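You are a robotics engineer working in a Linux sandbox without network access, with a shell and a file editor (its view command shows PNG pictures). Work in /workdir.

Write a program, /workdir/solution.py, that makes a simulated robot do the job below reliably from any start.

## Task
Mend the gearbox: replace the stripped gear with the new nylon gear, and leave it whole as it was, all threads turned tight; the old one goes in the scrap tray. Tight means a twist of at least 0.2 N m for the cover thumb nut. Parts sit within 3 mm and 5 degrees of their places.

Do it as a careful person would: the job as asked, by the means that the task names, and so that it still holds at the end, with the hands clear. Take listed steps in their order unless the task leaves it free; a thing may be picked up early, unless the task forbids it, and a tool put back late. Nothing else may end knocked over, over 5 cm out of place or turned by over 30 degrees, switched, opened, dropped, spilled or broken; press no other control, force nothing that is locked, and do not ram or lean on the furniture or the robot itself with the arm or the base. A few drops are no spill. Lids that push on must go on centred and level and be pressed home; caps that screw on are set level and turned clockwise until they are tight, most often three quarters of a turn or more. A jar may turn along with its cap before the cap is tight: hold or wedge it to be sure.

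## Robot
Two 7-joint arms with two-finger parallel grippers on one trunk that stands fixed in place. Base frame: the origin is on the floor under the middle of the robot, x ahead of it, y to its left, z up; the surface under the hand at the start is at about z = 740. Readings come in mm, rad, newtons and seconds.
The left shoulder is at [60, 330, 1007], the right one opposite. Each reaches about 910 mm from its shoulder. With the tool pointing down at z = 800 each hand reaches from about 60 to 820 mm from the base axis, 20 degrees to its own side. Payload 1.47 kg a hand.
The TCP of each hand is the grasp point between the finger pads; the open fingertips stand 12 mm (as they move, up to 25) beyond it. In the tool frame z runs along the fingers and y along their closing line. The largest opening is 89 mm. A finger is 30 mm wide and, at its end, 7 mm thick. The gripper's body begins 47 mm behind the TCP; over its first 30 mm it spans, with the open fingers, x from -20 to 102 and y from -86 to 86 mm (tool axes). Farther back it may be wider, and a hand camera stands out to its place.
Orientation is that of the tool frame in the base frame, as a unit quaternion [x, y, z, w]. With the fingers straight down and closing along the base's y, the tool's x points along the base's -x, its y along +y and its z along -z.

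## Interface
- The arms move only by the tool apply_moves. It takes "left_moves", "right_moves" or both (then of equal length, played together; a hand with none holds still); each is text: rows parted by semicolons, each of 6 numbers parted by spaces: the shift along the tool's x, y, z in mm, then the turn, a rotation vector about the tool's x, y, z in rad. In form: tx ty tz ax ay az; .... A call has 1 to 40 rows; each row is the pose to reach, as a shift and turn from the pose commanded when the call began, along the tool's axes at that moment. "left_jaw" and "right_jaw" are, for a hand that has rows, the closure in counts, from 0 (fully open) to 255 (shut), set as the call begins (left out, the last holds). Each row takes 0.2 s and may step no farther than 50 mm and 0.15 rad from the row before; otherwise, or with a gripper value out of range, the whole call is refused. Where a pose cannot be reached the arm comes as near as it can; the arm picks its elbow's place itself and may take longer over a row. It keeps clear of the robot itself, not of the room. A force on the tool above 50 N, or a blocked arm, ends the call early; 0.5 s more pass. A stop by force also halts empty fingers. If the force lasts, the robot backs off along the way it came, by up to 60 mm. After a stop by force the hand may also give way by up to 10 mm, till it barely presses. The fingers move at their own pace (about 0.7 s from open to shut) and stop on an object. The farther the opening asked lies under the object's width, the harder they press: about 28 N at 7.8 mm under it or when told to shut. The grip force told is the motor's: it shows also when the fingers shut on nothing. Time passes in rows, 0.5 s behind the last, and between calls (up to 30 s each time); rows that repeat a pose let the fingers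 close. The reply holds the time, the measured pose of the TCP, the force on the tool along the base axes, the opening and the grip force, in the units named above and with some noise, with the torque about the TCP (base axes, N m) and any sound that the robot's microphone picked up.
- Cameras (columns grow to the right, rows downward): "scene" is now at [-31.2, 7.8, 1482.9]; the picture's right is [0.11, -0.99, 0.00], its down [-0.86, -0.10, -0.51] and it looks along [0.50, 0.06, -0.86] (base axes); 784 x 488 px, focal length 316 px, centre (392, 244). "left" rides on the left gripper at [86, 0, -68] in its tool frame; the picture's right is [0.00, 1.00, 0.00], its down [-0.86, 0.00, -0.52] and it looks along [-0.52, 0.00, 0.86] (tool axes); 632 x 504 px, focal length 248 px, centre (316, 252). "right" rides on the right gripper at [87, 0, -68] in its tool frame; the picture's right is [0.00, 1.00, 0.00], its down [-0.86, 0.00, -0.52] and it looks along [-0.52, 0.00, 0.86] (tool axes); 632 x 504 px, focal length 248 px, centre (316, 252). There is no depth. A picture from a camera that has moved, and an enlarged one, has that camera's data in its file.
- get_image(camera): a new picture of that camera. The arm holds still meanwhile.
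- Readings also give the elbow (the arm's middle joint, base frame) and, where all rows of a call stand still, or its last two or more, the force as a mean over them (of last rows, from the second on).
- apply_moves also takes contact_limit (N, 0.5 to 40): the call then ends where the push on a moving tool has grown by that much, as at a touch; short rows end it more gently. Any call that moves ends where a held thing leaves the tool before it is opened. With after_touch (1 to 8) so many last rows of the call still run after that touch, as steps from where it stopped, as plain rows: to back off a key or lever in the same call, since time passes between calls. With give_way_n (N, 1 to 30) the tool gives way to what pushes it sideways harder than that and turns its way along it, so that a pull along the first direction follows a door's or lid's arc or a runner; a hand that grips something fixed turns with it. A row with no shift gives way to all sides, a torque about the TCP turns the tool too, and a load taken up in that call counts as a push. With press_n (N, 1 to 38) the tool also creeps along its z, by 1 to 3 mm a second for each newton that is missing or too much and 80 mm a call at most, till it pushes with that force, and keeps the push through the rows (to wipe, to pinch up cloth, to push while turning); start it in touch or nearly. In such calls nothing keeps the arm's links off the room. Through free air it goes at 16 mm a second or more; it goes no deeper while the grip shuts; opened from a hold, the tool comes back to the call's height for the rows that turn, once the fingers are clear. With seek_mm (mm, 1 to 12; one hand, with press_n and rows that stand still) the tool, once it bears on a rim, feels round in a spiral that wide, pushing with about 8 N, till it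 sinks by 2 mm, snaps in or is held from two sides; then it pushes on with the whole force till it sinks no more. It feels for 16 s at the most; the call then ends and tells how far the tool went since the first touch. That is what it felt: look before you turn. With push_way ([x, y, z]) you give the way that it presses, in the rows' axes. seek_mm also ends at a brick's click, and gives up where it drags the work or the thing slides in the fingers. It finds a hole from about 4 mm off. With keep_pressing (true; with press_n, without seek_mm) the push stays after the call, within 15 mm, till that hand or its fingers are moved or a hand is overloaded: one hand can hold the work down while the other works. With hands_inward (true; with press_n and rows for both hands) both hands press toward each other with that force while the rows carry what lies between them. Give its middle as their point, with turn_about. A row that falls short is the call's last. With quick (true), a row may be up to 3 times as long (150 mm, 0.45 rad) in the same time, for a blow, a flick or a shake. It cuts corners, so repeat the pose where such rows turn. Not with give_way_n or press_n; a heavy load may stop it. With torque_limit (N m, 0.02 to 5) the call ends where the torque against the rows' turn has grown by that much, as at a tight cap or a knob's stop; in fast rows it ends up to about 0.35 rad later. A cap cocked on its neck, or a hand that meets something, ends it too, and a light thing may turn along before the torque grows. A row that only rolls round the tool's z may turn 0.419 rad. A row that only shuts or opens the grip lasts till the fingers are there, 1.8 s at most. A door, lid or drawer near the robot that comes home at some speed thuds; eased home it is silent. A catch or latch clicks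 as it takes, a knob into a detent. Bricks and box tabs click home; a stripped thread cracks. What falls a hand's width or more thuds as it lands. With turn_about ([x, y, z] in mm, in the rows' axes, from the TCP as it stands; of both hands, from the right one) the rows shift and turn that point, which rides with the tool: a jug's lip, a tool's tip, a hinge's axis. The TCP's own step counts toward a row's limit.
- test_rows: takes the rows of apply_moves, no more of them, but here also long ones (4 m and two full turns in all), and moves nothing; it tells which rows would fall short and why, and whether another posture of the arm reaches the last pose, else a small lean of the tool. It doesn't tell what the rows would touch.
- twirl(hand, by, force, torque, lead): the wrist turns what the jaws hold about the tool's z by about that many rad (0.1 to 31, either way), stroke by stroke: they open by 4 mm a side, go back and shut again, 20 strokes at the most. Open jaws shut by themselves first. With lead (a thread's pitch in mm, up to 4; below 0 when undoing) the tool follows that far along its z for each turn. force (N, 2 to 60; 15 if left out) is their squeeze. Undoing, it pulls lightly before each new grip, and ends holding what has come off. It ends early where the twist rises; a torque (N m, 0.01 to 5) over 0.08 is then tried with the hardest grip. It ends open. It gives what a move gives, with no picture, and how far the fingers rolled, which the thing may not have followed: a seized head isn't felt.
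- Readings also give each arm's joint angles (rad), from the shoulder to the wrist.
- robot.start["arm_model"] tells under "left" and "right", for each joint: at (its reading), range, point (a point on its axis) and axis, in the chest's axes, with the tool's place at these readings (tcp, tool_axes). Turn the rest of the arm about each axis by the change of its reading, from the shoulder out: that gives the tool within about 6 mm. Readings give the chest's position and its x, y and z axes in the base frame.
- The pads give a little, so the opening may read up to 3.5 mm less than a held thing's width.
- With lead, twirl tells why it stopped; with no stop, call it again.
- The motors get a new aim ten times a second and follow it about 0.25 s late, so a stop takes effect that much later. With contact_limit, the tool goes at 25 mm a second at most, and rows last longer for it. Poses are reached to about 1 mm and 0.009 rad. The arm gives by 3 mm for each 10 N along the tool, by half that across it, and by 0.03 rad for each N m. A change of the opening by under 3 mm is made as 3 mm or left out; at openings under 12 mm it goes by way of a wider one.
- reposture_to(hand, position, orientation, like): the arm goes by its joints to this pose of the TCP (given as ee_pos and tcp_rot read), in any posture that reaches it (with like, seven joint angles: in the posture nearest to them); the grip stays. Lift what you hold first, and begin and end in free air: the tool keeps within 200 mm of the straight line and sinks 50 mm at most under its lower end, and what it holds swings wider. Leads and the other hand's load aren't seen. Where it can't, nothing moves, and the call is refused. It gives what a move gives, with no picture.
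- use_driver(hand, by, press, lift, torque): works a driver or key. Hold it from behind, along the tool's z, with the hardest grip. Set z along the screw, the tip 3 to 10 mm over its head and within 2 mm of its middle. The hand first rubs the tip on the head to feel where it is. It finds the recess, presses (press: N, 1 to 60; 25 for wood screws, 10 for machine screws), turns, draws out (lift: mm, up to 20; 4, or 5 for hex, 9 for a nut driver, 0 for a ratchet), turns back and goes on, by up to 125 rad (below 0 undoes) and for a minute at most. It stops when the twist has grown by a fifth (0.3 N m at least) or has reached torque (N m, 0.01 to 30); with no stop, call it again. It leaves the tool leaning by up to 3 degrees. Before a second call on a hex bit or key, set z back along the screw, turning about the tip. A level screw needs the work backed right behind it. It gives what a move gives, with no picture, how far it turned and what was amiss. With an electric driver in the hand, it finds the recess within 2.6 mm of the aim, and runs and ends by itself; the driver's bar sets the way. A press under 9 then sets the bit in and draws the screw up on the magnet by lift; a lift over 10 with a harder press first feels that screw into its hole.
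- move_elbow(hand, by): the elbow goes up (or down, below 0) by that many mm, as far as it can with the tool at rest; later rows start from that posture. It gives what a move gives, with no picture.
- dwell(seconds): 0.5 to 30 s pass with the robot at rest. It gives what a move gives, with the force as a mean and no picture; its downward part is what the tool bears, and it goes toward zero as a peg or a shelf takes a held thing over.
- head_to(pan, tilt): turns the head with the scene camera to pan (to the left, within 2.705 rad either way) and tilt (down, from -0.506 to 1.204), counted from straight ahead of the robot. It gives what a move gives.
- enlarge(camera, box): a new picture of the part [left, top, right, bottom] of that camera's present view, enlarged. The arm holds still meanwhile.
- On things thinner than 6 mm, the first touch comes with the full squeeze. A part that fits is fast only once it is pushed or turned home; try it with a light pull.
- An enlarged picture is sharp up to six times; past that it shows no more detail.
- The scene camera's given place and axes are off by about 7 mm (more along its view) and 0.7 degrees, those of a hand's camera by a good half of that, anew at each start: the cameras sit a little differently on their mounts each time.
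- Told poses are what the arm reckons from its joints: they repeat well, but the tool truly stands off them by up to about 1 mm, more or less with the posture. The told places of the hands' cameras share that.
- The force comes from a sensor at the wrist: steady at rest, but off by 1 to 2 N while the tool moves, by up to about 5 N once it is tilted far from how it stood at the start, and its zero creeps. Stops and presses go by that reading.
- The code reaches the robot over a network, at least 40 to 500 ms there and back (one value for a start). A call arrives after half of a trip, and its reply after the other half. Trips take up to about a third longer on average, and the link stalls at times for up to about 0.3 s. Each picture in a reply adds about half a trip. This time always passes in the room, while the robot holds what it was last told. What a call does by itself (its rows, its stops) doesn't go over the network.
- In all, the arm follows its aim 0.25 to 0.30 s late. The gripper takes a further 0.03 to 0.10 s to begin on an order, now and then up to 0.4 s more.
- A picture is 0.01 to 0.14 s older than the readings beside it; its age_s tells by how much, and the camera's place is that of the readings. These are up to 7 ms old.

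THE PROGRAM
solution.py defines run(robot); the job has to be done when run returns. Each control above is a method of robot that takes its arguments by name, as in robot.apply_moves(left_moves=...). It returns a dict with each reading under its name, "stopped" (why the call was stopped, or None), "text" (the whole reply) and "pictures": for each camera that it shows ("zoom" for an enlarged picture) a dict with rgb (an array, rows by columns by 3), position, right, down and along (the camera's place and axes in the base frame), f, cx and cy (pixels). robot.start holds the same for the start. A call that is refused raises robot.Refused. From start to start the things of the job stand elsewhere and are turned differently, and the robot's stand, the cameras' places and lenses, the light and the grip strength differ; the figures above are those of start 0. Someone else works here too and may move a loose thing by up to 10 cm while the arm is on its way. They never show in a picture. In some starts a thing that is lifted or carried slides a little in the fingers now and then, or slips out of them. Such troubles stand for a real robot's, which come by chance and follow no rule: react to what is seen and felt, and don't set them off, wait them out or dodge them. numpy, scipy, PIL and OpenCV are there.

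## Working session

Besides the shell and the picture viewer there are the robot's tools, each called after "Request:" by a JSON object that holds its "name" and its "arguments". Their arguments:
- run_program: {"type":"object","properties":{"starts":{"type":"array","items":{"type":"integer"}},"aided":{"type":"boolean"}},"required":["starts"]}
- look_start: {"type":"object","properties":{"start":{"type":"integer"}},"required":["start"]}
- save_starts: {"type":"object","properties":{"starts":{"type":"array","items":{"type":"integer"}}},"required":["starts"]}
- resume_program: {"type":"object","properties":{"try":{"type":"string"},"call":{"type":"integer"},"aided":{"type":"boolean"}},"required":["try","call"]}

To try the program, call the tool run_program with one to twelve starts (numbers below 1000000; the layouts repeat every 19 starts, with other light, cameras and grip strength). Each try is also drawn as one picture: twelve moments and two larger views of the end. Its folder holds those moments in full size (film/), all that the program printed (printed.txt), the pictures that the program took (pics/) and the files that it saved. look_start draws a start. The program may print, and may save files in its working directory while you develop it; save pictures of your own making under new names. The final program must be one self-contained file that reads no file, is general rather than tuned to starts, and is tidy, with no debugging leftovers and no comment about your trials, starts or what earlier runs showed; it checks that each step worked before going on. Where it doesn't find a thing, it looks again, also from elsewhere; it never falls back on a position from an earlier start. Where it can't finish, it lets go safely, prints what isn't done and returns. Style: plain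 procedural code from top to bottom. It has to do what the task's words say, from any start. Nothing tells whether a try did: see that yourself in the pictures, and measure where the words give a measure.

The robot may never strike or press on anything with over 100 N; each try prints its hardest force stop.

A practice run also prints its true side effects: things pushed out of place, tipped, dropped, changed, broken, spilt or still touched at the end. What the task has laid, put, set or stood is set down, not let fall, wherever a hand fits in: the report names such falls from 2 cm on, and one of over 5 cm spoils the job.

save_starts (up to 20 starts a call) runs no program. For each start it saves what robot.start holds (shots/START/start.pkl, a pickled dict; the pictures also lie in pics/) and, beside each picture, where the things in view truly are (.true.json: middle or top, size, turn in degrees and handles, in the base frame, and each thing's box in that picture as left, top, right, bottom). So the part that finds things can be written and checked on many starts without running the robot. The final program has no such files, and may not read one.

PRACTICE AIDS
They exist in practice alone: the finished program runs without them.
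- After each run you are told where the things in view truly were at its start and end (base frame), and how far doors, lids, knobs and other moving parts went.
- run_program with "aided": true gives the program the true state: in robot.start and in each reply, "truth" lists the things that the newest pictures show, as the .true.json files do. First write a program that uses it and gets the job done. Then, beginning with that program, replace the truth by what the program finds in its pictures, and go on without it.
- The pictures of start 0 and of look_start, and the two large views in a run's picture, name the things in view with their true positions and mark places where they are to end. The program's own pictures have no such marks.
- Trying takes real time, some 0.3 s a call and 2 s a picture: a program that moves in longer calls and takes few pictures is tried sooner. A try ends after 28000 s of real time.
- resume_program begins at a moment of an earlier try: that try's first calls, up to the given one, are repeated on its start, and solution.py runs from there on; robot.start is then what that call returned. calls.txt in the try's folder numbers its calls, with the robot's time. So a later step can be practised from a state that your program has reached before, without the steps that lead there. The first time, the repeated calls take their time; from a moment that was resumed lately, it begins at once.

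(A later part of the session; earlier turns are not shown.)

View /workdir/pics/cover321.png

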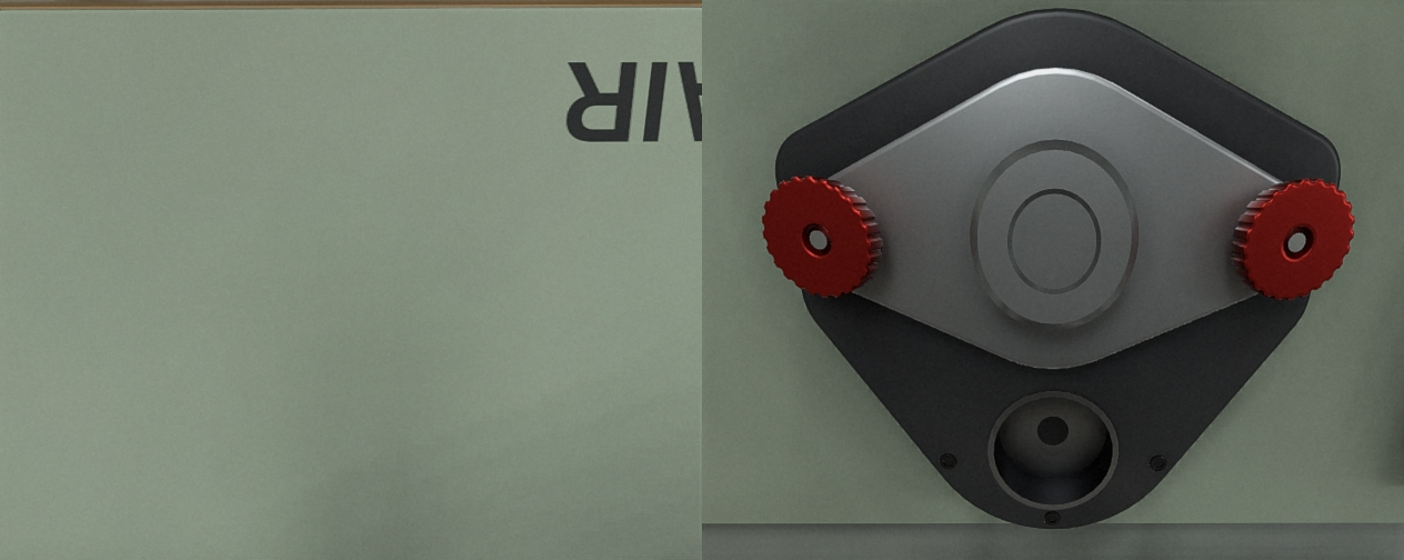

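```bash
cd /workdir; cmp dev/main.py solution.py && echo same; grep -n "def find_part" -A60 dev/main.py
```

```text
same
934:def find_part(name, *errands):
935-    """Find and measure a loose part; give the hand that suits both it and the errands' places."""
936-    for guess in guesses(name):
937-        hand = hand_for(guess[0], *errands)
938-        if stretch(hand, guess[0]) > REACH:
939-            hand = hand_for(guess[0])
940-        pose = measure(hand, name, guess)
941-        if pose:
942-            job["lies"][name] = pose
943-            return hand
944-    raise Stuck("the %s is not to be found" % name)
945-
946-
947-def on_seat(name):
948-    """Whether a part, as last measured, is on its shaft or studs."""
949-    seat = seat_of(name)
950-    pose = job["lies"].get(name, seat)
951-    return apart(pose[0], seat[0]) < 4 and abs(pose[0][2] - seat[0][2]) < 13 and tilt(pose[1]) < 0.1
952-
953-
954-# ---------------------------------------------------------------- planning grips
955-
956-def room_around(points, name):
957-    """The least distance from these points to the wall, the leaflet or anything on the bench but this part."""
958-    things = [(CASE_OUTLINE, job["case"], CASE_Z), (TRAY_OUTLINE, job["tray"], BOARD_Z + 4)]
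959-    things += [([(0, y, 6)], job["case"], STUD_Z) for y in (-STUD_Y, 0, STUD_Y)]
960-    things += [([TRAY_OUTLINE[side - 1], TRAY_OUTLINE[side]], job["tray"], TRAY_Z) for side in range(4)]
961-    if points[:, 2].min() < BOARD_Z - 1:
962-        things.append((BOARD_OUTLINE, job["board"], BOARD_Z))
963-    for other in PARTS.keys() - {name}:
964-        pose = job["lies"].get(other, seat_of(other))
965-        things.append((footprint(other), pose, placed(pose, part_points(other))[:, 2].max()))
966-    x, y, z = (points - at_height(job["board"][0], 0)).T
967-    return np.min([np.maximum(outside(circles, pose, points), z - top) for circles, pose, top in things]
968-                  + [y + WALL_ROOM, np.maximum(LEAFLET_X - x, z - HIGH_Z + TIP)])
969-
970-
971-def standard_hold(name):
972-    return UP * (PARTS[name]["grips"][0][0] - DEPTH + TIP), DOWN
973-
974-
975-def tool_for(hold, foot, yaw):
976-    """The tool pose that stands a part, held in this way, upright with this underside and heading."""
977-    axes = yawed(yaw) @ hold[1].T
978-    return foot - axes @ hold[0], axes
979-
980-
981-def hold_of(name, pose, tool):
982-    """The pose in the tool frame that a part has once the fingers close on it.
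983-
984-    A toppled part can be righted only as far as the hand can lean over the board. It is then
985-    reckoned with as if it were upright and stood on its lowest point.
986-    """
987-    position, axes = tool
988-    part_axes = pose[1] if name == "cover" else leaning(pose[1][:, 2]) @ yawed(heading(axes))
989-    hold = ((pose[0] - position) @ axes * (1, 0, 1), axes.T @ part_axes)
990-    if not leans(hold):
991-        return hold
992-    upright = 0.0 if name == "stripped gear" else np.arctan2(hold[1][0, 2], -hold[1][2, 2])
993-    for lean in np.linspace(min(upright, max(LEANS)), 0, 40):
994-        axes = tool_axes(0, lean)
```

```bash
cd /workdir; sed -n 1,520p dev/main.py
```

```text
"""Mend the gearbox: nuts and cover off, stripped gear to the scrap tray, new gear in, cover and nuts on.

Lengths are in mm and angles in rad. A pose is (position, axes) in the base frame; a part's pose
is that of the middle of its underside, with z along its axis.
"""
import itertools
import re

import cv2
import numpy as np
from scipy import ndimage
from scipy.optimize import least_squares
from scipy.spatial.transform import Rotation

# ---------------------------------------------------------------- the robot

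SIDE = {"left": 1, "right": -1}
SHOULDER = {"left": np.array([60.0, 330.0]), "right": np.array([60.0, -330.0])}
NEAR, REACH = 285.0, 700.0              # level distances from the shoulder that suit the tool pointing down
ELBOW_UP = [0.6, -0.1, 0.0, 2.0, 0.0, 1.2, -2.6]                # joint angles of the posture for working
TIP = 25.0                              # nearly shut fingertips beyond the TCP
DOWN = np.diag([-1.0, 1.0, -1.0])       # tool axes: fingers down, camera toward the robot
UP = np.array([0.0, 0.0, 1.0])
SHUT = 255
GAP = 14.0                              # how much wider than a part the fingers open
LEANS = (-0.5, -0.25, 0.0, 0.3, 0.5, 0.7, 0.9)                  # of the tool; above 0 its camera rises
PARKING = {"left": (400.0, 380.0), "right": (430.0, -330.0)}    # x, and y from the board's middle

# ---------------------------------------------------------------- the bench and the kit

WALL_ROOM = 480.0                       # how far to the right of the board's middle an elbow may go
LEAFLET_X = 140.0                       # the leaflet stands at least this far behind the board's middle
TABLE_Z, BOARD_Z, TRAY_Z, CASE_Z, STUD_Z = 740.0, 749.0, 777.0, 795.0, 813.0
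CLEAR_Z = 826.0                         # what passes at this height clears the whole gearbox
LOOSE_Z = 786.0                         # and at this height, any part that lies on the board
LOOK_Z, SEARCH_Z = 865.0, 945.0         # TCP heights for close looks and for wider ones
HIGH_Z = 1040.0                         # TCP height that clears the leaflet
BOARD_COLOUR = np.array([132.0, 140.0, 120.0])
STUD_Y = 58.0
PITCH = 1.0
THREAD_RISE = 6.0                       # a nut meets its thread this far above its tight place
SNUG, TIGHT, TIGHTEN = 0.15, 0.2, 0.3   # N m: a nut is down, is tight, is turned no harder
DEPTH = 6.0                             # fingertips beyond the middle of a grip
TRIES = 8

# Outlines are hulls of circles (x, y, radius); the case's origin is the gear shaft.
CASE_OUTLINE = [(0.8, 0, 46.4), (51.7, 0, 45.6), (-11.5, 61.3, 12.2), (-11.5, -61.3, 12.2),
                (15.4, 58.4, 15.1), (15.4, -58.4, 15.1)]
COVER_OUTLINE = [(0, 0, 34.85), (0, STUD_Y, 11.7), (0, -STUD_Y, 11.7)]
BOARD_OUTLINE = [(x, y, 0) for x in (-125, 125) for y in (-300, 300)]
TRAY_OUTLINE = [(-52, -52, 3), (52, -52, 3), (52, 52, 3), (-52, 52, 3)]


def outline(circles, z, sign=0, spacing=2.0):
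    """Edge points round a hull of circles, as rows of x, y, z, outward normal (2) and sign.

    The sign is 1 where the outside is brighter, -1 where it is darker, 0 where it may be either.
    """
    circles = np.array(circles, float)
    angle = np.linspace(0, 2 * np.pi, 721)
    way = np.c_[np.cos(angle), np.sin(angle)]
    outer = circles[(way @ circles[:, :2].T + circles[:, 2]).argmax(1)]
    path = outer[:, :2] + way * outer[:, 2:]
    length = np.r_[0, np.cumsum(np.linalg.norm(np.diff(path, axis=0), axis=1))]
    at = np.linspace(0, length[-1], max(24, int(length[-1] / spacing)), endpoint=False)
    x, y, angle = (np.interp(at, length, values) for values in (path[:, 0], path[:, 1], angle))
    return np.c_[x, y, np.full(len(x), z), np.cos(angle), np.sin(angle), np.full(len(x), sign)]


def ring(radius, z, sign=0, x=0.0, y=0.0, spacing=2.0):
    return outline([(x, y, radius)], z, sign, spacing)


def rims(*circles):
    """Points on circles (radius, z) round a part's axis."""
    return np.vstack([ring(radius, z, spacing=1.0)[:, :3] for radius, z in circles])


def gear_face(z):
    return np.vstack([ring(6.3, z, 1, spacing=1.0), ring(11.95, z)])


def cover_face(z):
    return np.vstack([outline(COVER_OUTLINE, z), ring(3.7, z, y=STUD_Y), ring(3.7, z, y=-STUD_Y)])


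CASE = {"top": np.vstack([outline(CASE_OUTLINE, 0, 1), ring(20.4, 0, 1, x=66.1), ring(22.5, 0, -1, x=66.1)]),
        "face": 0.0, "height": 0.0}

# top, under: the edges seen from either side; body: the coloured part; seat: the place on the case;
# grips: height, width and the face that the fingers must stay above, the grip for fitting first.
NUT = {"colour": "red", "body": rims((7.85, 0.2), (12.73, 4.2), (12.73, 13.8)), "area": 550.0,
       "top": ring(3.4, 14, 1), "under": np.vstack([ring(3.45, 0, 1), ring(7.85, 0, -1)]),
       "radius": 13.0, "height": 14.0, "grips": [(8.5, 25.3, -np.inf)]}
GEAR = {"area": 2200.0, "top": gear_face(28), "under": gear_face(0), "radius": 27.0, "height": 28.0,
        "grips": [(25.0, 24.0, 16.0), (8.0, 53.0, -np.inf)], "seat": (0, 0, -18.0)}
PARTS = {
    "left nut": dict(NUT, seat=(0, STUD_Y, 5.0)),
    "right nut": dict(NUT, seat=(0, -STUD_Y, 5.0)),
    "stripped gear": dict(GEAR, colour="tan", body=rims((26.2, 0.2), (26.2, 15.8))),
    "new gear": dict(GEAR, colour="blue", body=rims((27.1, 0.2), (27.1, 15.8))),
    "cover": {"top": np.vstack([cover_face(4.8), ring(18, 23), ring(10.95, 23)]),
              "under": np.vstack([cover_face(0.2), ring(14.15, 0, 1), ring(15.15, 0, -1)]),
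              "face": 4.8, "radius": 70.0, "height": 23.0,
              "grips": [(14.0, 40.0, 5.0), (2.5, 69.7, -np.inf)], "seat": (0, 0, 0.0)},
}
NUTS = ("right nut", "left nut")

job = {}                                # all that the program has learnt so far


class Setback(Exception):
    """A step went wrong in a way that looking again and retrying may mend."""


class Stuck(Exception):
    """The job cannot go on."""


# ---------------------------------------------------------------- geometry

def turn(vector):
    return Rotation.from_rotvec(vector).as_matrix()


def turn_vector(axes):
    return Rotation.from_matrix(axes).as_rotvec()


def yawed(angle):
    return turn(UP * angle)


def heading(axes):
    return np.arctan2(-axes[0, 1], axes[1, 1])


def tilt(axes):
    return np.arccos(np.clip(axes[2, 2], -1, 1))


def leaning(axis):
    """The least turn that takes the vertical to this axis."""
    hinge = np.cross(UP, axis)
    if np.linalg.norm(hinge) < 1e-6:
        return np.eye(3) if axis[2] > 0 else DOWN
    return turn(hinge / np.linalg.norm(hinge) * np.arccos(np.clip(axis[2], -1, 1)))


def tool_axes(yaw, lean=0.0):
    return yawed(yaw) @ turn((0, lean, 0)) @ DOWN


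def wrapped(angle, period=2 * np.pi):
    return (angle + period / 2) % period - period / 2


def placed(pose, points):
    return np.asarray(points, float) @ pose[1].T + pose[0]


def at_height(point, z):
    return np.array([point[0], point[1], z], float)


def apart(a, b):
    return np.linalg.norm(np.asarray(a)[:2] - np.asarray(b)[:2])


def outside(circles, pose, points):
    """How far each point lies outside an outline that stands at this pose."""
    circles = np.array(circles, float)
    angle = np.linspace(0, 2 * np.pi, 48, endpoint=False)
    way = np.c_[np.cos(angle), np.sin(angle)]
    local = (np.atleast_2d(points)[:, :2] - pose[0][:2]) @ yawed(heading(pose[1]))[:2, :2]
    return (local @ way.T - (way @ circles[:, :2].T + circles[:, 2]).max(1)).max(1)


def seat_of(name):
    return placed(job["case"], PARTS[name]["seat"]), job["case"][1]


def bench_z(points):
    return np.where(outside(BOARD_OUTLINE, job["board"], points) < -15, BOARD_Z, TABLE_Z)


def ground_z(points):
    return np.where(outside(CASE_OUTLINE, job["case"], points) < 0, CASE_Z, bench_z(points))


def part_points(name):
    """Points that span a part, in its own frame."""
    return np.vstack([PARTS[name][key][:, :3] for key in ("top", "under", "body") if key in PARTS[name]])


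def hand_points(width):
    """Points on the fingers at this opening, and points on the gripper and wrist, in the tool frame."""
    fingers = [(x, side * (width / 2 + y), z) for x in (-15, 0, 15) for side in (-1, 1)
               for y, z in ((0, TIP), (8, TIP), (0, 5), (16, 5), (30, -12))]
    gripper = [(x, y, -47) for x in (-20, 40, 102) for y in (-86, -43, 0, 43, 86)]
    wrist = [(x, y, z) for x, y in ((60, 0), (-60, 0), (0, 60), (0, -60)) for z in (-150, -280)]
    return np.array(fingers, float), np.array(gripper + wrist, float)


def footprint(name):
    return COVER_OUTLINE if name == "cover" else [(0, 0, PARTS[name]["radius"])]


def ground_under(name, margin, spacing):
    """A grid of points on a part's footprint and a margin round it."""
    x, y = np.mgrid[-80:81:spacing, -80:81:spacing]
    points = np.c_[x.ravel(), y.ravel(), np.zeros(x.size)]
    return points[outside(footprint(name), (np.zeros(3), np.eye(3)), points) < margin]


# ---------------------------------------------------------------- moving the arms

def tool_pose(hand):
    reading = job["reading"]
    return (np.array(reading[hand + "_ee_pos"], float),
            Rotation.from_quat(reading[hand + "_tcp_rot"]).as_matrix())


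def opening(hand):
    return job["reading"][hand + "_width"]


def jaw_for(width):
    return int(np.clip(round((89.0 - width) / 0.35), 0, SHUT))


def take_reading(hand, reply):
    """Keep a reply after which the hand's commanded pose is known only from its measured one."""
    job["reading"] = reply
    job["aim"][hand] = tool_pose(hand)
    job["doubt"][hand] = np.ones(2)
    return reply


def follow_aim(hand, reply, goal, distance):
    """Rows count from the commanded pose, which is never told: filter it out of the readings."""
    job["reading"] = reply
    position, axes = tool_pose(hand)
    doubt = job["doubt"][hand] + [job["doubt"][hand][1] * (distance / 100) ** 2 + 0.03, 0.02]
    gain = doubt / (doubt + 1)
    job["doubt"][hand] = gain
    job["aim"][hand] = (goal[0] + gain[0] * (position - goal[0]),
                        goal[1] @ turn(gain[1] * turn_vector(goal[1].T @ axes)))


def rows_text(hand, rows):
    return {hand + "_moves": "; ".join(" ".join("%.4f" % value for value in row) for row in rows)}


def send_rows(hand, rows, jaw=None, **options):
    if jaw is not None:
        options[hand + "_jaw"] = jaw
    return job["robot"].apply_moves(**rows_text(hand, rows), **options)


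def check_held(hand):
    name = job["held"]
    if name and hand == job["hand"] and opening(hand) < job["held width"] - 6:
        job["held"] = None
        position, axes = tool_pose(hand)
        job["lies"][name] = (at_height(position, ground_z(position)[0]), yawed(heading(axes @ job["hold"][1])))
        raise Setback("the %s slipped out of the fingers" % name)


def bearing(hand, position):
    x, y = position[:2] - SHOULDER[hand]
    return np.arctan2(y, x)


def easy_heading(hand, position):
    """The heading nearest to straight ahead that keeps the wrist off its limit."""
    side = SIDE[hand]
    return side * max(0.0, side * bearing(hand, position) + 0.3)


def wrist_swing(hand, position, axes):
    """The turn about the vertical to this pose, the way round that the wrist allows."""
    start, start_axes = job["aim"][hand]
    side = SIDE[hand]
    swing = wrapped(heading(axes) - heading(start_axes))
    if abs(swing) < 0.2 and apart(start, position) < 60:
        return swing
    joint = job["reading"][hand + "_joint angles"][6] + np.pi
    wrist = joint + wrapped(side * (heading(start_axes) - bearing(hand, start)) - joint)
    wrist += side * (swing - bearing(hand, position) + bearing(hand, start))
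    if wrist > 2 * np.pi - 0.4:
        return swing - side * 2 * np.pi
    return swing + side * 2 * np.pi if wrist < -0.6 else swing


def board_middle(hand):
    """The y of the board's middle; till that is known, one that leaves this hand little room."""
    return job["board"][0][1] if "board" in job else -100.0 * SIDE[hand]


def elbow_room(hand):
    limit = WALL_ROOM - board_middle(hand) if hand == "right" else 600.0
    return limit - SIDE[hand] * job["reading"][hand + "_elbow"][1]


def tuck_elbow(hand):
    """Raise an elbow that has swung out toward the end of its room."""
    x, y = job["reading"][hand + "_elbow"][:2] - SHOULDER[hand]
    way = bearing(hand, job["aim"][hand][0])
    if elbow_room(hand) < 150 and SIDE[hand] * (y * np.cos(way) - x * np.sin(way)) > 30:
        follow_aim(hand, job["robot"].move_elbow(hand=hand, by=150), job["aim"][hand], 0.0)


def move(hand, position, axes, step=40.0, jaw=None, feel=None, far=False):
    """Go straight to a pose. With feel (N), stop at a touch; tell whether there was one.

    A far move goes in legs so short that the elbow stays within its room.
    """
    options = {"contact_limit": feel} if feel else {}
    strays = 0
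    for _ in range(80):
        if far:
            tuck_elbow(hand)
        start, start_axes = job["aim"][hand]
        shift = position - start
        swing = wrist_swing(hand, position, axes)
        lean = turn_vector(start_axes.T @ yawed(-swing) @ axes)
        angle = abs(swing) + np.linalg.norm(lean)
        count = int(max(np.linalg.norm(shift) / step, angle / 0.135)) + 1
        sent = min(count, 40, int(count * 2.8 / max(angle, 0.1)))
        if far:
            sent = min(sent, max(1, int(elbow_room(hand) / 35)))
        path = [(start + shift * t, yawed(swing * t) @ start_axes @ turn(lean * t))
                for t in np.arange(1, sent + 1) / count]
        rows = [np.r_[(p - start) @ start_axes, turn_vector(start_axes.T @ a)] for p, a in path]
        reply = send_rows(hand, rows, jaw, **options)
        follow_aim(hand, reply, path[-1], np.linalg.norm(path[-1][0] - start))
        reached, reached_axes = tool_pose(hand)
        astray = (np.linalg.norm(reached - path[-1][0]) > 2.5
                  or np.linalg.norm(turn_vector(reached_axes.T @ path[-1][1])) > 0.03)
        if reply["stopped"] or astray:
            take_reading(hand, reply)
            strays += 1
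        check_held(hand)
        if reply["stopped"] and feel:
            return True
        if reply["stopped"]:
            raise Setback("the %s arm was %s" % (hand, reply["stopped"]))
        if sent == count and not astray:
            return False
        if strays >= 5:
            break
    raise Setback("the %s arm cannot reach %s" % (hand, np.round(position)))


def in_reach(hand, position, axes):
    start, start_axes = job["aim"][hand]
    row = np.r_[(position - start) @ start_axes, turn_vector(start_axes.T @ axes)]
    return "fall short" not in job["robot"].test_rows(**rows_text(hand, [row]))["text"]


def set_jaw(hand, jaw):
    reply = send_rows(hand, np.zeros((4, 6)), jaw)
    follow_aim(hand, reply, job["aim"][hand], 0.0)


def press(hand, force, **options):
    take_reading(hand, send_rows(hand, np.zeros((5, 6)), press_n=force, **options))
    check_held(hand)


def leans(hold):
    """Whether the tool must lean to stand a part upright that it holds in this way."""
    return tilt(DOWN @ hold[1]) > 0.1


def clear_height(hand):
    """The lowest TCP height at which the hand and its load pass over everything on the board."""
    depth = -(np.vstack(hand_points(0)) @ job["aim"][hand][1][2]).min()
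    if job["held"] and hand == job["hand"]:
        depth = max(depth, 100 if leans(job["hold"]) else job["hold"][0][2])
    return CLEAR_Z + depth


def rise(hand, z=None, step=20.0):
    position, axes = job["aim"][hand]
    z = z or clear_height(hand)
    if position[2] < z - 2:
        move(hand, at_height(position, z), axes, step)


def travel(hand, position, axes, jaw=None):
    """Go to a pose by a way that passes over the things on the board."""
    step = 25.0 if job["held"] else 40.0
    rise(hand)
    level = max(position[2], clear_height(hand))
    start = job["aim"][hand][0]
    if start[2] > level + 60 and apart(start, position) > 60:
        move(hand, at_height(position, level + 60), axes, step, jaw, far=True)
    move(hand, at_height(position, level), axes, step, jaw, far=True)
    tuck_elbow(hand)
    if position[2] < level - 0.5:
        move(hand, position, axes, 15.0)


def park(hand):
    """Out of the way: high up beside the gearbox, with the elbow in."""
    position = np.array([PARKING[hand][0], board_middle(hand) + PARKING[hand][1], HIGH_Z])
    if np.linalg.norm(job["aim"][hand][0] - position) > 10:
        travel(hand, position, tool_axes(easy_heading(hand, position)))


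def mend_posture(hand):
    """Leaning the tool can leave the wrist bent backward, which shortens the reach: bend it forward again."""
    position = np.array([360.0, board_middle(hand) + 60 * SIDE[hand], SEARCH_Z])
    axes = tool_axes(easy_heading(hand, position))
    if job["reading"][hand + "_joint angles"][5] < 0:
        travel(hand, position, axes)
    if job["reading"][hand + "_joint angles"][5] < 0:
        take_reading(hand, job["robot"].reposture_to(hand=hand, position=position.tolist(), like=ELBOW_UP,
                                                     orientation=Rotation.from_matrix(axes).as_quat().tolist()))
        check_held(hand)


def stretch(hand, *points):
    """How far a hand must reach for these points; being cramped or crossing over counts like reaching far."""
    middle = job["board"][0][1] if "board" in job else points[0][1]
    distances = [apart(SHOULDER[hand], point) for point in points]
    cramp = min(950 - min(distances), REACH - 25) + 4 * max(NEAR - min(distances), 0)
    crossing = max(SIDE[hand] * (middle - point[1]) for point in points)
    return max(max(distances), cramp, 480 + 1.4 * crossing)


def use_hand(hand):
    job["hand"] = hand
    park("left" if hand == "right" else "right")
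    return hand


def hand_for(*points):
    """Get ready to work at these points with the hand that reaches them best."""
    hand = job["hand"]
    if stretch(hand, *points) > min(REACH - 20, min(stretch(other, *points) for other in SIDE) + 30):
        hand = min(SIDE, key=lambda other: stretch(other, *points))
    return use_hand(hand)


# ---------------------------------------------------------------- pictures

def view_of(picture, mount=np.zeros(6)):
    """A picture with its camera's pose, corrected by the mount's error (shift and turn)."""
    told = np.array([picture["right"], picture["down"], picture["along"]], float).T
    eye = np.array(picture["position"], float)
    return {"rgb": picture["rgb"], "f": picture["f"], "centre": np.array([picture["cx"], picture["cy"]]),
            "eye": eye + told @ mount[:3], "axes": told @ turn(mount[3:])}


def project(view, points):
    local = (np.asarray(points, float) - view["eye"]) @ view["axes"]
    return local[..., :2] / np.maximum(local[..., 2:], 1.0) * view["f"] + view["centre"]


def pixel_size(view, points):
    return (np.asarray(points, float) - view["eye"]) @ view["axes"][:, 2] / view["f"]


def cast(view, pixels, z):
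    """Where the rays of these pixels meet the level z."""
    flat = (np.asarray(pixels, float) - view["centre"]) / view["f"]
    rays = np.concatenate([flat, np.ones_like(flat[..., :1])], -1) @ view["axes"].T
    return view["eye"] + rays * (z - view["eye"][2]) / np.minimum(rays[..., 2:], -1e-3)


def sample(image, pixels):
    pixels = (pixels - 0.5).astype(np.float32)
    return cv2.remap(image, pixels[..., 0], pixels[..., 1], cv2.INTER_LINEAR, borderMode=cv2.BORDER_REPLICATE)


def in_picture(view, pixels, margin=2):
    return np.all((pixels > margin) & (pixels < np.array(view["rgb"].shape[1::-1]) - margin), axis=-1)


def balanced(picture, camera):
    return dict(picture, rgb=(picture["rgb"] * job["gains"][camera]).astype(np.float32))


def wide_view(camera):
    picture = job["robot"].get_image(camera=camera)["pictures"][camera]
    return view_of(balanced(picture, camera), job["mount"][camera])


def close_picture(hand, centre, radius):
    """An enlarged hand-camera picture of a level disc, taken once the arm has settled."""
    job["reading"] = job["robot"].dwell(seconds=0.5)
    position, axes = tool_pose(hand)
    lens = job["lens"][hand]
    whole = view_of(dict(lens, position=position + axes @ lens["position"],
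                         **{key: axes @ lens[key] for key in ("right", "down", "along")}), job["mount"][hand])
    pixels = project(whole, ring(radius, 0, spacing=20.0)[:, :3] + centre)
    size = np.array(lens["rgb"].shape[1::-1])
    low = np.clip(pixels.min(0), 0, size - 40)
    high = np.clip(pixels.max(0), low + 40, size)
    box = [int(value) for value in (*low, *high)]
    return balanced(job["robot"].enlarge(camera=hand, box=box)["pictures"]["zoom"], hand)


def close_view(hand, centre, radius):
    return view_of(close_picture(hand, centre, radius), job["mount"][hand])


def look_from(hand, target, yaw=0.0, beyond=0.0, z=LOOK_Z, jaw=None):
    """Bring the tool over a target, or so far beyond it that the camera looks straight down."""
    mend_posture(hand)
    axes = tool_axes(yaw)
    out = (target - beyond * axes[:, 0])[:2] - SHOULDER[hand]
    place = SHOULDER[hand] + out / np.linalg.norm(out) * np.clip(np.linalg.norm(out), NEAR - 15, REACH)
    if z < HIGH_Z:
        place[0] = min(place[0], job["board"][0][0] + LEAFLET_X - 40)
    travel(hand, at_height(place, max(z, clear_height(hand))), axes, jaw)
```

```bash
cd /workdir; sed -n 520,1010p dev/main.py
```

```text
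# ---------------------------------------------------------------- finding things in pictures

def colour_mask(view, colour):
    red, green, blue = np.moveaxis(cv2.GaussianBlur(view["rgb"].astype(np.float32), (0, 0), 0.7), -1, 0)
    if colour == "red":
        return red - np.maximum(green, blue) > 0.48 * (red + 10)
    if colour == "blue":
        return (blue - red > 0.33 * (blue + 14)) & (blue > 1.1 * green)
    tan = (red - blue > 0.22 * (red + 14)) & (green > 0.82 * red) & (green < 0.99 * red) & (red > 60)
    return ndimage.binary_opening(tan)


def blobs(view, colour, z):
    """Patches of a colour, each with its hull (pixels), its place at level z and its cross-section."""
    mask = colour_mask(view, colour).astype(np.uint8)
    found = []
    for contour in cv2.findContours(mask, cv2.RETR_EXTERNAL, cv2.CHAIN_APPROX_NONE)[0]:
        if len(contour) < 10:
            continue
        corners = contour.reshape(-1, 1, 2) + np.array([(0.5, 0), (0, 0.5), (1, 0.5), (0.5, 1)])
        hull = cv2.convexHull(corners.reshape(-1, 2).astype(np.float32))[:, 0]
        moments = cv2.moments(hull)
        place = cast(view, np.array([moments["m10"], moments["m01"]]) / moments["m00"], z)
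        depth = pixel_size(view, place) * view["f"]
        area = moments["m00"] * pixel_size(view, place) ** 2 * depth / np.linalg.norm(place - view["eye"])
        found.append({"hull": hull, "place": place, "area": area, "whole": in_picture(view, hull).all()})
    return found


def part_blobs(view, shape, near, least=0.45):
    """Patches that have a part's colour and size, the nearest to a point first."""
    found = [blob for blob in blobs(view, shape["colour"], near[2])
             if least < blob["area"] / shape["area"] < 2.2]
    return sorted(found, key=lambda blob: apart(blob["place"], near))


def edge_field(view, grid, cell, signed):
    """The way and the strength of the picture's edges on a plane grid, as complex numbers.

    Unsigned, the angles are doubled, so that it does not matter which side is the brighter one.
    """
    pixels = project(view, grid)
    blur = np.clip(0.6 * cell / abs(pixel_size(view, grid.mean((0, 1)))), 0.5, 6)
    image = sample(cv2.GaussianBlur(view["rgb"].astype(np.float32), (0, 0), blur), pixels)
    slope = np.gradient(image, axis=0) + 1j * np.gradient(image, axis=1)
    slope *= in_picture(view, pixels)[..., None]
    field, full = (slope.sum(-1), 12.0) if signed else ((slope ** 2).sum(-1), 25.0)
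    return field / (np.abs(field) + full)


def match_outline(shape, views, pose, span, degrees, cell=1.5):
    """Shift a pose in its plane and turn it so that a shape's outline fits best; give it and its score."""
    edges = shape["top"][np.abs(shape["top"][:, 2] - shape["face"]) < 1]
    signed = edges[:, 5].any()
    margin = int(np.linalg.norm(edges[:, :2], axis=1).max() / cell) + 2
    half = margin + int(span / cell)
    x, y = np.mgrid[-half:half + 1, -half:half + 1] * cell
    grid = placed(pose, np.dstack([x, y, np.full(x.shape, shape["face"])]))
    field = np.mean([edge_field(view, grid, cell, signed) for view in views], axis=0)
    if shape is not CASE:
        field *= grid[..., 2] > ground_z(grid.reshape(-1, 3)).reshape(x.shape) - 4
    field = np.dstack([field.real, field.imag]).astype(np.float32)
    best = (None, -np.inf)
    for angle in np.radians(degrees):
        points = (edges[:, 0] + 1j * edges[:, 1]) * np.exp(1j * angle) / cell
        normals = (edges[:, 3] + 1j * edges[:, 4]) * np.exp(1j * angle)
        normals = normals * edges[:, 5] if signed else normals ** 2
        pattern = np.zeros((2 * margin + 1, 2 * margin + 1, 2), np.float32)
        cells = np.round([points.real, points.imag]).astype(int) + margin
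        np.add.at(pattern, tuple(cells), np.c_[normals.real, normals.imag])
        scores = cv2.matchTemplate(field, pattern, cv2.TM_CCORR) / len(edges)
        if scores.max() > best[1]:
            shift = (np.array(np.unravel_index(scores.argmax(), scores.shape)) - (half - margin)) * cell
            best = ((placed(pose, (*shift, 0)), pose[1] @ yawed(angle)), scores.max())
    return best


def find_edges(view, edges, pose, span):
    """Seek each model edge across its line in the picture: points, pixels, normals, mm per pixel."""
    points = placed(pose, edges[:, :3])
    pixels = project(view, points)
    outward = project(view, points + 0.2 * edges[:, 3:5] @ pose[1][:, :2].T) - pixels
    along = project(view, points + 0.2 * np.c_[-edges[:, 4], edges[:, 3]] @ pose[1][:, :2].T) - pixels
    along /= np.linalg.norm(along, axis=1, keepdims=True) + 1e-9
    normal = np.c_[along[:, 1], -along[:, 0]]
    normal *= np.sign((normal * outward).sum(1))[:, None]
    size = pixel_size(view, points)
    steps = np.arange(-span - 0.6, span + 0.61, 0.1)
    line = pixels[:, None] + normal[:, None] * (steps / size[:, None])[..., None]
    image = view["rgb"].astype(np.float32)
    profile = sum(sample(image, line + (along * side / size[:, None])[:, None]) for side in (-0.5, 0, 0.5)) / 3
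    slope = ndimage.gaussian_filter1d(profile, 2.0, axis=1, order=1) * 10
    strength = np.where(edges[:, 5:] == 0, np.linalg.norm(slope, axis=2), edges[:, 5:] * slope.sum(2) / 1.73)
    peaks = (strength >= np.roll(strength, 1, 1)) & (strength >= np.roll(strength, -1, 1)) & (np.abs(steps) <= span)
    best = (np.sqrt(np.maximum(strength, 0)) * peaks * np.exp(-0.5 * (steps / span) ** 2)).argmax(1)
    rows = np.arange(len(edges))
    good = peaks[rows, best] & (strength[rows, best] > 12) & in_picture(view, pixels)
    return edges[good, :3], line[rows, best][good], normal[good], size[good]


def facing_edges(shape, view, pose):
    return shape["top" if (view["eye"] - pose[0]) @ pose[1][:, 2] > 0 else "under"]


def fit(shape, views, pose, spread, frame=np.eye(3)):
    """Fit a shape's edges and coloured silhouette to pictures; give the pose and the share that agrees.

    spread tells how far the pose may be off: shifts along the frame's axes and turns about them.
    """
    spread = np.array(spread, float)
    pivot = UP * shape["height"] / 2
    angle = np.linspace(0, 2 * np.pi, 48, endpoint=False)
    ways = np.c_[np.cos(angle), np.sin(angle)]
    silhouettes = []
    for view in views if "body" in shape else []:
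        found = part_blobs(view, shape, placed(pose, shape["body"].mean(0)), least=0.25)
        if not found:
            return pose, 0.0
        silhouettes.append((view, (found[0]["hull"] @ ways.T).max(0)))

    def pose_at(values):
        change = np.zeros(6)
        change[spread > 0] = values * spread[spread > 0]
        axes = turn(frame @ change[3:]) @ pose[1]
        return placed(pose, pivot) + frame @ change[:3] - axes @ pivot, axes

    def misses(values, seen, lit):
        trial = pose_at(values)
        parts = []
        for view, extent in silhouettes:
            # The colour fades in the shade, so the patch may end anywhere beyond the body's upper half.
            reach = project(view, placed(trial, shape["body"])) @ ways.T
            parts.append((np.clip(extent, reach[lit].max(0), reach.max(0)) - extent) * pixel_size(view, trial[0]))
        parts += [((project(view, placed(trial, points)) - pixels) * normal).sum(1) * size
                  for view, (points, pixels, normal, size) in seen]
        return np.concatenate(parts)

    values = np.zeros((spread > 0).sum())
    rounds = [(span, span / 4) for span in (8, 8, 6, 4, 4, 2.5, 1.5, 0.8)]
    if silhouettes or spread[0] <= 5:
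        rounds = [(0, 2.0), (0, 0.5)] * bool(silhouettes) + rounds[-3:]
    for span, scale in rounds:
        now = pose_at(values)
        edges = [facing_edges(shape, view, now) for view in views]
        seen = [(view, find_edges(view, sought, now, span)) for view, sought in zip(views, edges) if span]
        heights = placed(now, shape.get("body", shape["top"])[:, :3])[:, 2]
        lit = heights > (heights.min() + heights.max()) / 2
        values = least_squares(lambda v: np.r_[misses(v, seen, lit), 0.3 * v], values,
                               loss="cauchy", f_scale=scale, max_nfev=30).x
    total = sum(map(len, edges)) + len(silhouettes) * len(ways)
    return pose_at(values), (np.abs(misses(values, seen, lit)) < 0.4).sum() / total


# ---------------------------------------------------------------- finding the gearbox and the tray

def overviews():
    """Ever more pictures of the bench: from the head, then from each hand in several places."""
    for hand in SIDE:
        park(hand)
    yield wide_view("scene")
    middle = job["board"][0] if "board" in job else np.array([490.0, 0.0, 0.0])
    for x, y, z in ((-40, 0, 980), (-40, -200, 930), (-40, 200, 930), (40, -130, 900), (40, 130, 900),
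                    (-130, 0, 900)):
        target = middle + [x, y, 0]
        hand = hand_for(target)
        look_from(hand, target, easy_heading(hand, target), z=z if "board" in job else HIGH_Z, jaw=0)
        yield wide_view(hand)


def nut_pairs(view):
    """Where two red patches lie as the thumb nuts do: the likeliest first, as (middle, heading)."""
    level = STUD_Z - 4
    places = [blob["place"] for blob in part_blobs(view, NUT, at_height(view["eye"], level), least=0.3)]
    pairs = [(a, b) for a in places for b in places
             if a[1] < b[1] and abs(apart(a, b) - 2 * STUD_Y) < 12 and 250 < a[0] < 750 and abs(a[1]) < 400]
    pairs.sort(key=lambda pair: abs(apart(*pair) - 2 * STUD_Y) + 0.05 * pair[0][0])
    return [(at_height((a + b) / 2, CASE_Z), np.arctan2(a[0] - b[0], b[1] - a[1])) for a, b in pairs]


def stud_tip(view, near):
    """The pixel of the bright stud tip inside the nut next to a point, or None."""
    found = [blob for blob in part_blobs(view, NUT, near) if blob["whole"] and apart(blob["place"], near) < 22]
    if not found:
        return None
    inside = np.zeros(view["rgb"].shape[:2], np.uint8)
    cv2.fillConvexPoly(inside, found[0]["hull"].astype(np.int32), 1)
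    size = pixel_size(view, near)
    inside = ndimage.distance_transform_edt(inside) * size > 3
    green = cv2.GaussianBlur(view["rgb"][..., 1].astype(np.float32), (0, 0), 0.6)
    patches, count = ndimage.label(inside & ~colour_mask(view, "red"))
    if not count:
        return None
    hole = patches == 1 + np.argmax(ndimage.sum(green, patches, range(1, count + 1)))
    hole = ndimage.binary_dilation(hole, iterations=2)
    dark, bright = np.percentile(green[hole], (10, 90))
    weight = np.clip(2 * (green - dark) / (bright - dark + 1) - 0.5, 0, 1) * hole
    if not 4 < weight.sum() * size ** 2 < 30:
        return None
    return np.array(ndimage.center_of_mass(weight))[::-1] + 0.5


def calibrate(hand):
    """Find the error of a hand camera's mount by sighting the two stud tips from several sides."""
    studs = np.array([(0, -STUD_Y, STUD_Z - CASE_Z), (0, STUD_Y, STUD_Z - CASE_Z)])
    centre, yaw = job["case"][0], heading(job["case"][1])
    sights = []
    for swing, beyond, z in ((0, 0, 885), (np.pi, 0, 880), (np.pi, 60, 920), (np.pi / 2, 0, 920), (0, 65, 880)):
        look_from(hand, centre, SIDE[hand] * swing, beyond, z, jaw=40)
        picture = close_picture(hand, at_height(centre, STUD_Z), 88)
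        for stud in studs:
            pixel = stud_tip(view_of(picture, job["mount"][hand]), placed(job["case"], stud))
            if pixel is not None:
                sights.append((picture, stud, pixel))
    if len(sights) < 7:
        raise Setback("the stud tips were not seen well enough")

    def misses(values):
        case = (centre + np.r_[values[6:8], 0], yawed(yaw + values[8]))
        views = [view_of(picture, values[:6]) for picture, _, _ in sights]
        return np.concatenate([(project(view, placed(case, stud)) - pixel) * pixel_size(view, case[0])
                               for view, (_, stud, pixel) in zip(views, sights)])

    values = np.zeros(9)
    for scale in (5.0, 0.3):
        values = least_squares(lambda v: np.r_[misses(v), v[:3] / 40, v[3:6] / 0.05], values, loss="cauchy",
                               f_scale=scale, x_scale=[1, 1, 1, .01, .01, .01, 1, 1, .01]).x
    if np.percentile(np.abs(misses(values)), 85) > 1.2:
        raise Setback("the views of the %s camera disagree" % hand)
    job["mount"][hand] = values[:6]
    job["case"] = (centre + np.r_[values[6:8], 0], yawed(yaw + values[8]))


def balance_colours(hand):
    """Take out a hand camera's colour cast, with the board beside the gearbox as the reference."""
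    view = wide_view(hand)
    points = [(x, side * y, 0) for x in range(-60, 41, 10) for y in range(100, 161, 10) for side in (-1, 1)]
    colours = sample(view["rgb"], project(view, placed(job["board"], points))[None])[0]
    job["gains"][hand] = np.clip(job["gains"][hand] * BOARD_COLOUR / np.median(colours, axis=0), 0.6, 1.6)


def locate_case(hand):
    """Measure the case's pose from straight above; give the picture that it was measured in."""
    for attempt in range(4):
        centre = job["case"][0]
        look_from(hand, centre, beyond=76, z=880, jaw=None if job["held"] else 60)
        view = close_view(hand, placed(job["case"], (22, 0, 0)), 90)
        pose, _ = match_outline(CASE, [view], job["case"], 20, range(-12, 13, 3))
        pose, share = fit(CASE, [view], pose, (5, 5, 0, 0, 0, 0.1))
        if share > (0.35 if job["held"] else 0.5):
            job["case"] = pose
            return view
        look_from(hand, centre, z=930 + 30 * attempt)
        job["case"], _ = match_outline(CASE, [wide_view(hand)], job["case"], 130, range(0, 360, 4))
    raise Stuck("the gearbox is not to be found")


def find_gearbox():
    for view in itertools.chain([view_of(job["robot"].start["pictures"]["scene"])], overviews()):
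        for centre, yaw in nut_pairs(view)[:2]:
            try:
                hand = hand_for(centre)
                look_from(hand, centre, z=HIGH_Z, jaw=40)
                above = close_view(hand, centre, 170)
                for centre, yaw in nut_pairs(above)[:1]:
                    job["case"], score = match_outline(CASE, [above], (centre, yawed(yaw)), 15, (0, 180))
                    if score < 0.25:
                        raise Setback("that is not the gearbox")
                    job["board"] = (at_height(centre, BOARD_Z), np.eye(3))
                    for hand in sorted(SIDE, key=lambda other: other != hand):
                        calibrate(use_hand(hand))
                        balance_colours(hand)
                    return
            except Setback as trouble:
                print("Looking again:", trouble)
    raise Stuck("the gearbox is not to be found")


def tray_in(view):
    """The pose of the red scrap tray in a picture, or None."""
    for blob in blobs(view, "red", TRAY_Z):
        centre, size, degrees = cv2.minAreaRect(cast(view, blob["hull"], TRAY_Z)[:, :2].astype(np.float32))
        if blob["whole"] and 90 < min(size) and max(size) < 150 and apart(centre, job["board"][0]) < 400:
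            return at_height(centre, BOARD_Z), yawed(np.radians(degrees))
    return None


def find_tray():
    for view in overviews():
        job["tray"] = tray_in(view)
        if job["tray"]:
            return view
    raise Stuck("the scrap tray is not to be found")


# ---------------------------------------------------------------- finding loose parts

def is_other_nut(name, place):
    return name in NUTS and any(apart(place, job["lies"].get(other, seat_of(other))[0]) < 20
                                for other in NUTS if other != name)


def candidates(name, view):
    """Rough poses of what may be this part in a picture, the nearest to where it last lay first."""
    shape = PARTS[name]
    near = job["lies"].get(name, job["board"])[0]
    if name == "cover":
        pose, score = match_outline(shape, [view], (at_height(near, BOARD_Z), np.eye(3)), 220, range(0, 180, 4))
        poses = [pose] if score > 0.25 else []
    else:
        poses = [(at_height(blob["place"], z), np.eye(3)) for z in (CASE_Z, BOARD_Z)
                 for blob in part_blobs(view, shape, at_height(near, z + 12))
                 if abs(ground_z(blob["place"])[0] - z) < 20]
    return [(place, axes) for place, axes in sorted(poses, key=lambda pose: apart(pose[0], near))
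            if outside(BOARD_OUTLINE, job["board"], place)[0] < 120
            and place[0] < job["board"][0][0] + LEAFLET_X + 10 and not is_other_nut(name, place)]


def can_rest(name, pose):
    """Whether a part in this pose is neither sunk into the board or the bench nor up in the air."""
    points = placed(pose, part_points(name))
    return (bench_z(points) - points[:, 2]).max() < 2.5 + 4 * np.sin(tilt(pose[1])) and points[:, 2].min() < CLEAR_Z


def rolled(pose, count):
    """Poses of the cover with its plate rolled about its long middle line, in so many equal steps."""
    turns = [pose[1] @ turn((0, 2 * np.pi * step / count, 0)) for step in range(count)]
    return [(placed(pose, UP * 2.5) - axes @ UP * 2.5, axes) for axes in turns]


def search_cover(hand, near):
    """The rough pose of the cover near a point, however it leans: planes of every slope are tried."""
    shape = PARTS["cover"]
    centre = at_height(near, LOOSE_Z)
    views = []
    for swing in (0.0, 1.5, 3.0):
        look_from(hand, centre, easy_heading(hand, centre) + SIDE[hand] * swing, z=SEARCH_Z, jaw=0)
        views.append(close_view(hand, centre, 150))
    slopes = [turn(yawed(way)[:, 0] * slope) for slope in np.radians((0, 20, 40, 60, 80))
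              for way in np.linspace(0, 2 * np.pi, 1 + int(18 * np.sin(slope)), endpoint=False)]
    matches = [match_outline(shape, views, (centre + axes[:, 2] * level, axes), 75, range(0, 180, 9), 2.5)
               for axes in slopes for level in range(-63, 64, 9)]
    fits = [fit(shape, views, start, (10, 10, 10, 0.3, 0.3, 0.2), start[1])
            for pose, _ in sorted(matches, key=lambda match: -match[1])[:5] for start in rolled(pose, 12)]
    return max(fits, key=lambda result: result[1] * can_rest("cover", result[0]))[0]


def best_pose(name, views, guess, places):
    """The pose of a loose part that fits these views best, and the share of it that agrees.

    places tells, for a coloured part, a point on each view's ray toward it.
    """
    shape = PARTS[name]
    if name == "cover":
        starts = rolled(match_outline(shape, views, guess, 25, range(-20, 21, 2))[0], 2) + [guess]
        level, free = (5, 5, 3, 0, 0, 0.1), (10, 10, 10, 0.3, 0.3, 0.2)
    else:
        rays = [(place - view["eye"]) / np.linalg.norm(place - view["eye"]) for place, view in zip(places, views)]
        across = [np.eye(3) - np.outer(ray, ray) for ray in rays]
        centre = np.linalg.solve(sum(across), sum(a @ view["eye"] for a, view in zip(across, views)))
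        turns = [np.eye(3), DOWN] + [turn(yawed(way * np.pi / 3)[:, 0] * slope)
                                     for slope in (0.8, 1.6, 2.4) for way in range(6)]
        starts = [(centre - axes @ shape["body"].mean(0), axes) for axes in turns]
        level, free = (10, 10, 10, 0, 0, 0), (10, 10, 10, 1, 1, 0)
    best = (None, 0.0)
    for count, (start, spread) in enumerate([(start, level) for start in starts[:2]] + [(s, free) for s in starts]):
        pose, share = fit(shape, views, start, spread, start[1])
        share -= 0.05 * (spread == free)
        if share > best[1] and can_rest(name, pose):
            best = (pose, share)
        if count and best[1] > 0.8:
            break
    return best


def measure(hand, name, guess):
    """The exact pose of a loose part near a guess, from two or three sides, or None if it is not there."""
    shape = PARTS[name]
    centre = placed(guess, (0, 0, shape["height"] / 2))
    views, places = [], []
    for swing in (1.2, 0.0, 2.8):
        look_from(hand, centre, easy_heading(hand, centre) + SIDE[hand] * swing, beyond=15,
                  z=max(LOOK_Z, centre[2] + 90), jaw=jaw_for(66))
        views.append(close_view(hand, centre, max(shape["radius"] + 25, 60)))
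        if name != "cover":
            found = [blob["place"] for blob in part_blobs(views[-1], shape, centre, least=0.3) if blob["whole"]]
            if not found:
                return None
            centre = found[0]
            places.append(centre)
        if len(views) > 1:
            pose, share = best_pose(name, views, guess, places)
            if share < 0.3 or share > 0.7 and tilt(pose[1]) < 0.5:
                break
    return pose if share > 0.45 and not is_other_nut(name, pose[0]) else None


def guesses(name):
    """Rough poses at which to look for a loose part, from an ever wider search."""
    if name in job["lies"]:
        last = job["lies"][name][0]
        yield job["lies"][name]
        hand = hand_for(last)
        look_from(hand, last, easy_heading(hand, last), z=SEARCH_Z, jaw=0)
        yield from candidates(name, wide_view(hand))[:2]
        if name == "cover":
            squares = [placed(job["board"], (x, y, 0)) for x in (-105, 30) for y in (-200, -65, 65, 200)]
            for place in [last] + sorted(squares, key=lambda square: apart(square, last))[:6]:
                yield search_cover(hand_for(place), place)
    for view in overviews():
        yield from candidates(name, view)[:2]


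def find_part(name, *errands):
    """Find and measure a loose part; give the hand that suits both it and the errands' places."""
    for guess in guesses(name):
        hand = hand_for(guess[0], *errands)
        if stretch(hand, guess[0]) > REACH:
            hand = hand_for(guess[0])
        pose = measure(hand, name, guess)
        if pose:
            job["lies"][name] = pose
            return hand
    raise Stuck("the %s is not to be found" % name)


def on_seat(name):
    """Whether a part, as last measured, is on its shaft or studs."""
    seat = seat_of(name)
    pose = job["lies"].get(name, seat)
    return apart(pose[0], seat[0]) < 4 and abs(pose[0][2] - seat[0][2]) < 13 and tilt(pose[1]) < 0.1


# ---------------------------------------------------------------- planning grips

def room_around(points, name):
    """The least distance from these points to the wall, the leaflet or anything on the bench but this part."""
    things = [(CASE_OUTLINE, job["case"], CASE_Z), (TRAY_OUTLINE, job["tray"], BOARD_Z + 4)]
    things += [([(0, y, 6)], job["case"], STUD_Z) for y in (-STUD_Y, 0, STUD_Y)]
    things += [([TRAY_OUTLINE[side - 1], TRAY_OUTLINE[side]], job["tray"], TRAY_Z) for side in range(4)]
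    if points[:, 2].min() < BOARD_Z - 1:
        things.append((BOARD_OUTLINE, job["board"], BOARD_Z))
    for other in PARTS.keys() - {name}:
        pose = job["lies"].get(other, seat_of(other))
        things.append((footprint(other), pose, placed(pose, part_points(other))[:, 2].max()))
    x, y, z = (points - at_height(job["board"][0], 0)).T
    return np.min([np.maximum(outside(circles, pose, points), z - top) for circles, pose, top in things]
                  + [y + WALL_ROOM, np.maximum(LEAFLET_X - x, z - HIGH_Z + TIP)])


def standard_hold(name):
    return UP * (PARTS[name]["grips"][0][0] - DEPTH + TIP), DOWN


def tool_for(hold, foot, yaw):
    """The tool pose that stands a part, held in this way, upright with this underside and heading."""
    axes = yawed(yaw) @ hold[1].T
    return foot - axes @ hold[0], axes


def hold_of(name, pose, tool):
    """The pose in the tool frame that a part has once the fingers close on it.

    A toppled part can be righted only as far as the hand can lean over the board. It is then
    reckoned with as if it were upright and stood on its lowest point.
    """
    position, axes = tool
    part_axes = pose[1] if name == "cover" else leaning(pose[1][:, 2]) @ yawed(heading(axes))
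    hold = ((pose[0] - position) @ axes * (1, 0, 1), axes.T @ part_axes)
    if not leans(hold):
        return hold
    upright = 0.0 if name == "stripped gear" else np.arctan2(hold[1][0, 2], -hold[1][2, 2])
    for lean in np.linspace(min(upright, max(LEANS)), 0, 40):
        axes = tool_axes(0, lean)
        part, fingers, gripper = (points @ axes.T for points in (placed(hold, part_points(name)), *hand_points(0)))
        lowest = min(part[:, 2].min(), fingers[:, 2].min())
        if gripper[:, 2].min() > lowest + 12:
            break
    part_axes = axes @ hold[1]
    return at_height(part.mean(0), lowest) @ axes, axes.T @ leaning(part_axes[:, 2]).T @ part_axes


def fit_to_go_on(name, grip):
    """Whether a grip holds a part as it must be held to go to its place."""
    foot, axes = hold = hold_of(name, grip["pose"], grip["tool"])
    in_line = abs(foot[0]) < 4 and abs(np.sin(heading(DOWN @ axes))) < 0.15
    return not leans(hold) and (in_line or name == "stripped gear")


def finger_places(name, pose, axes):
```

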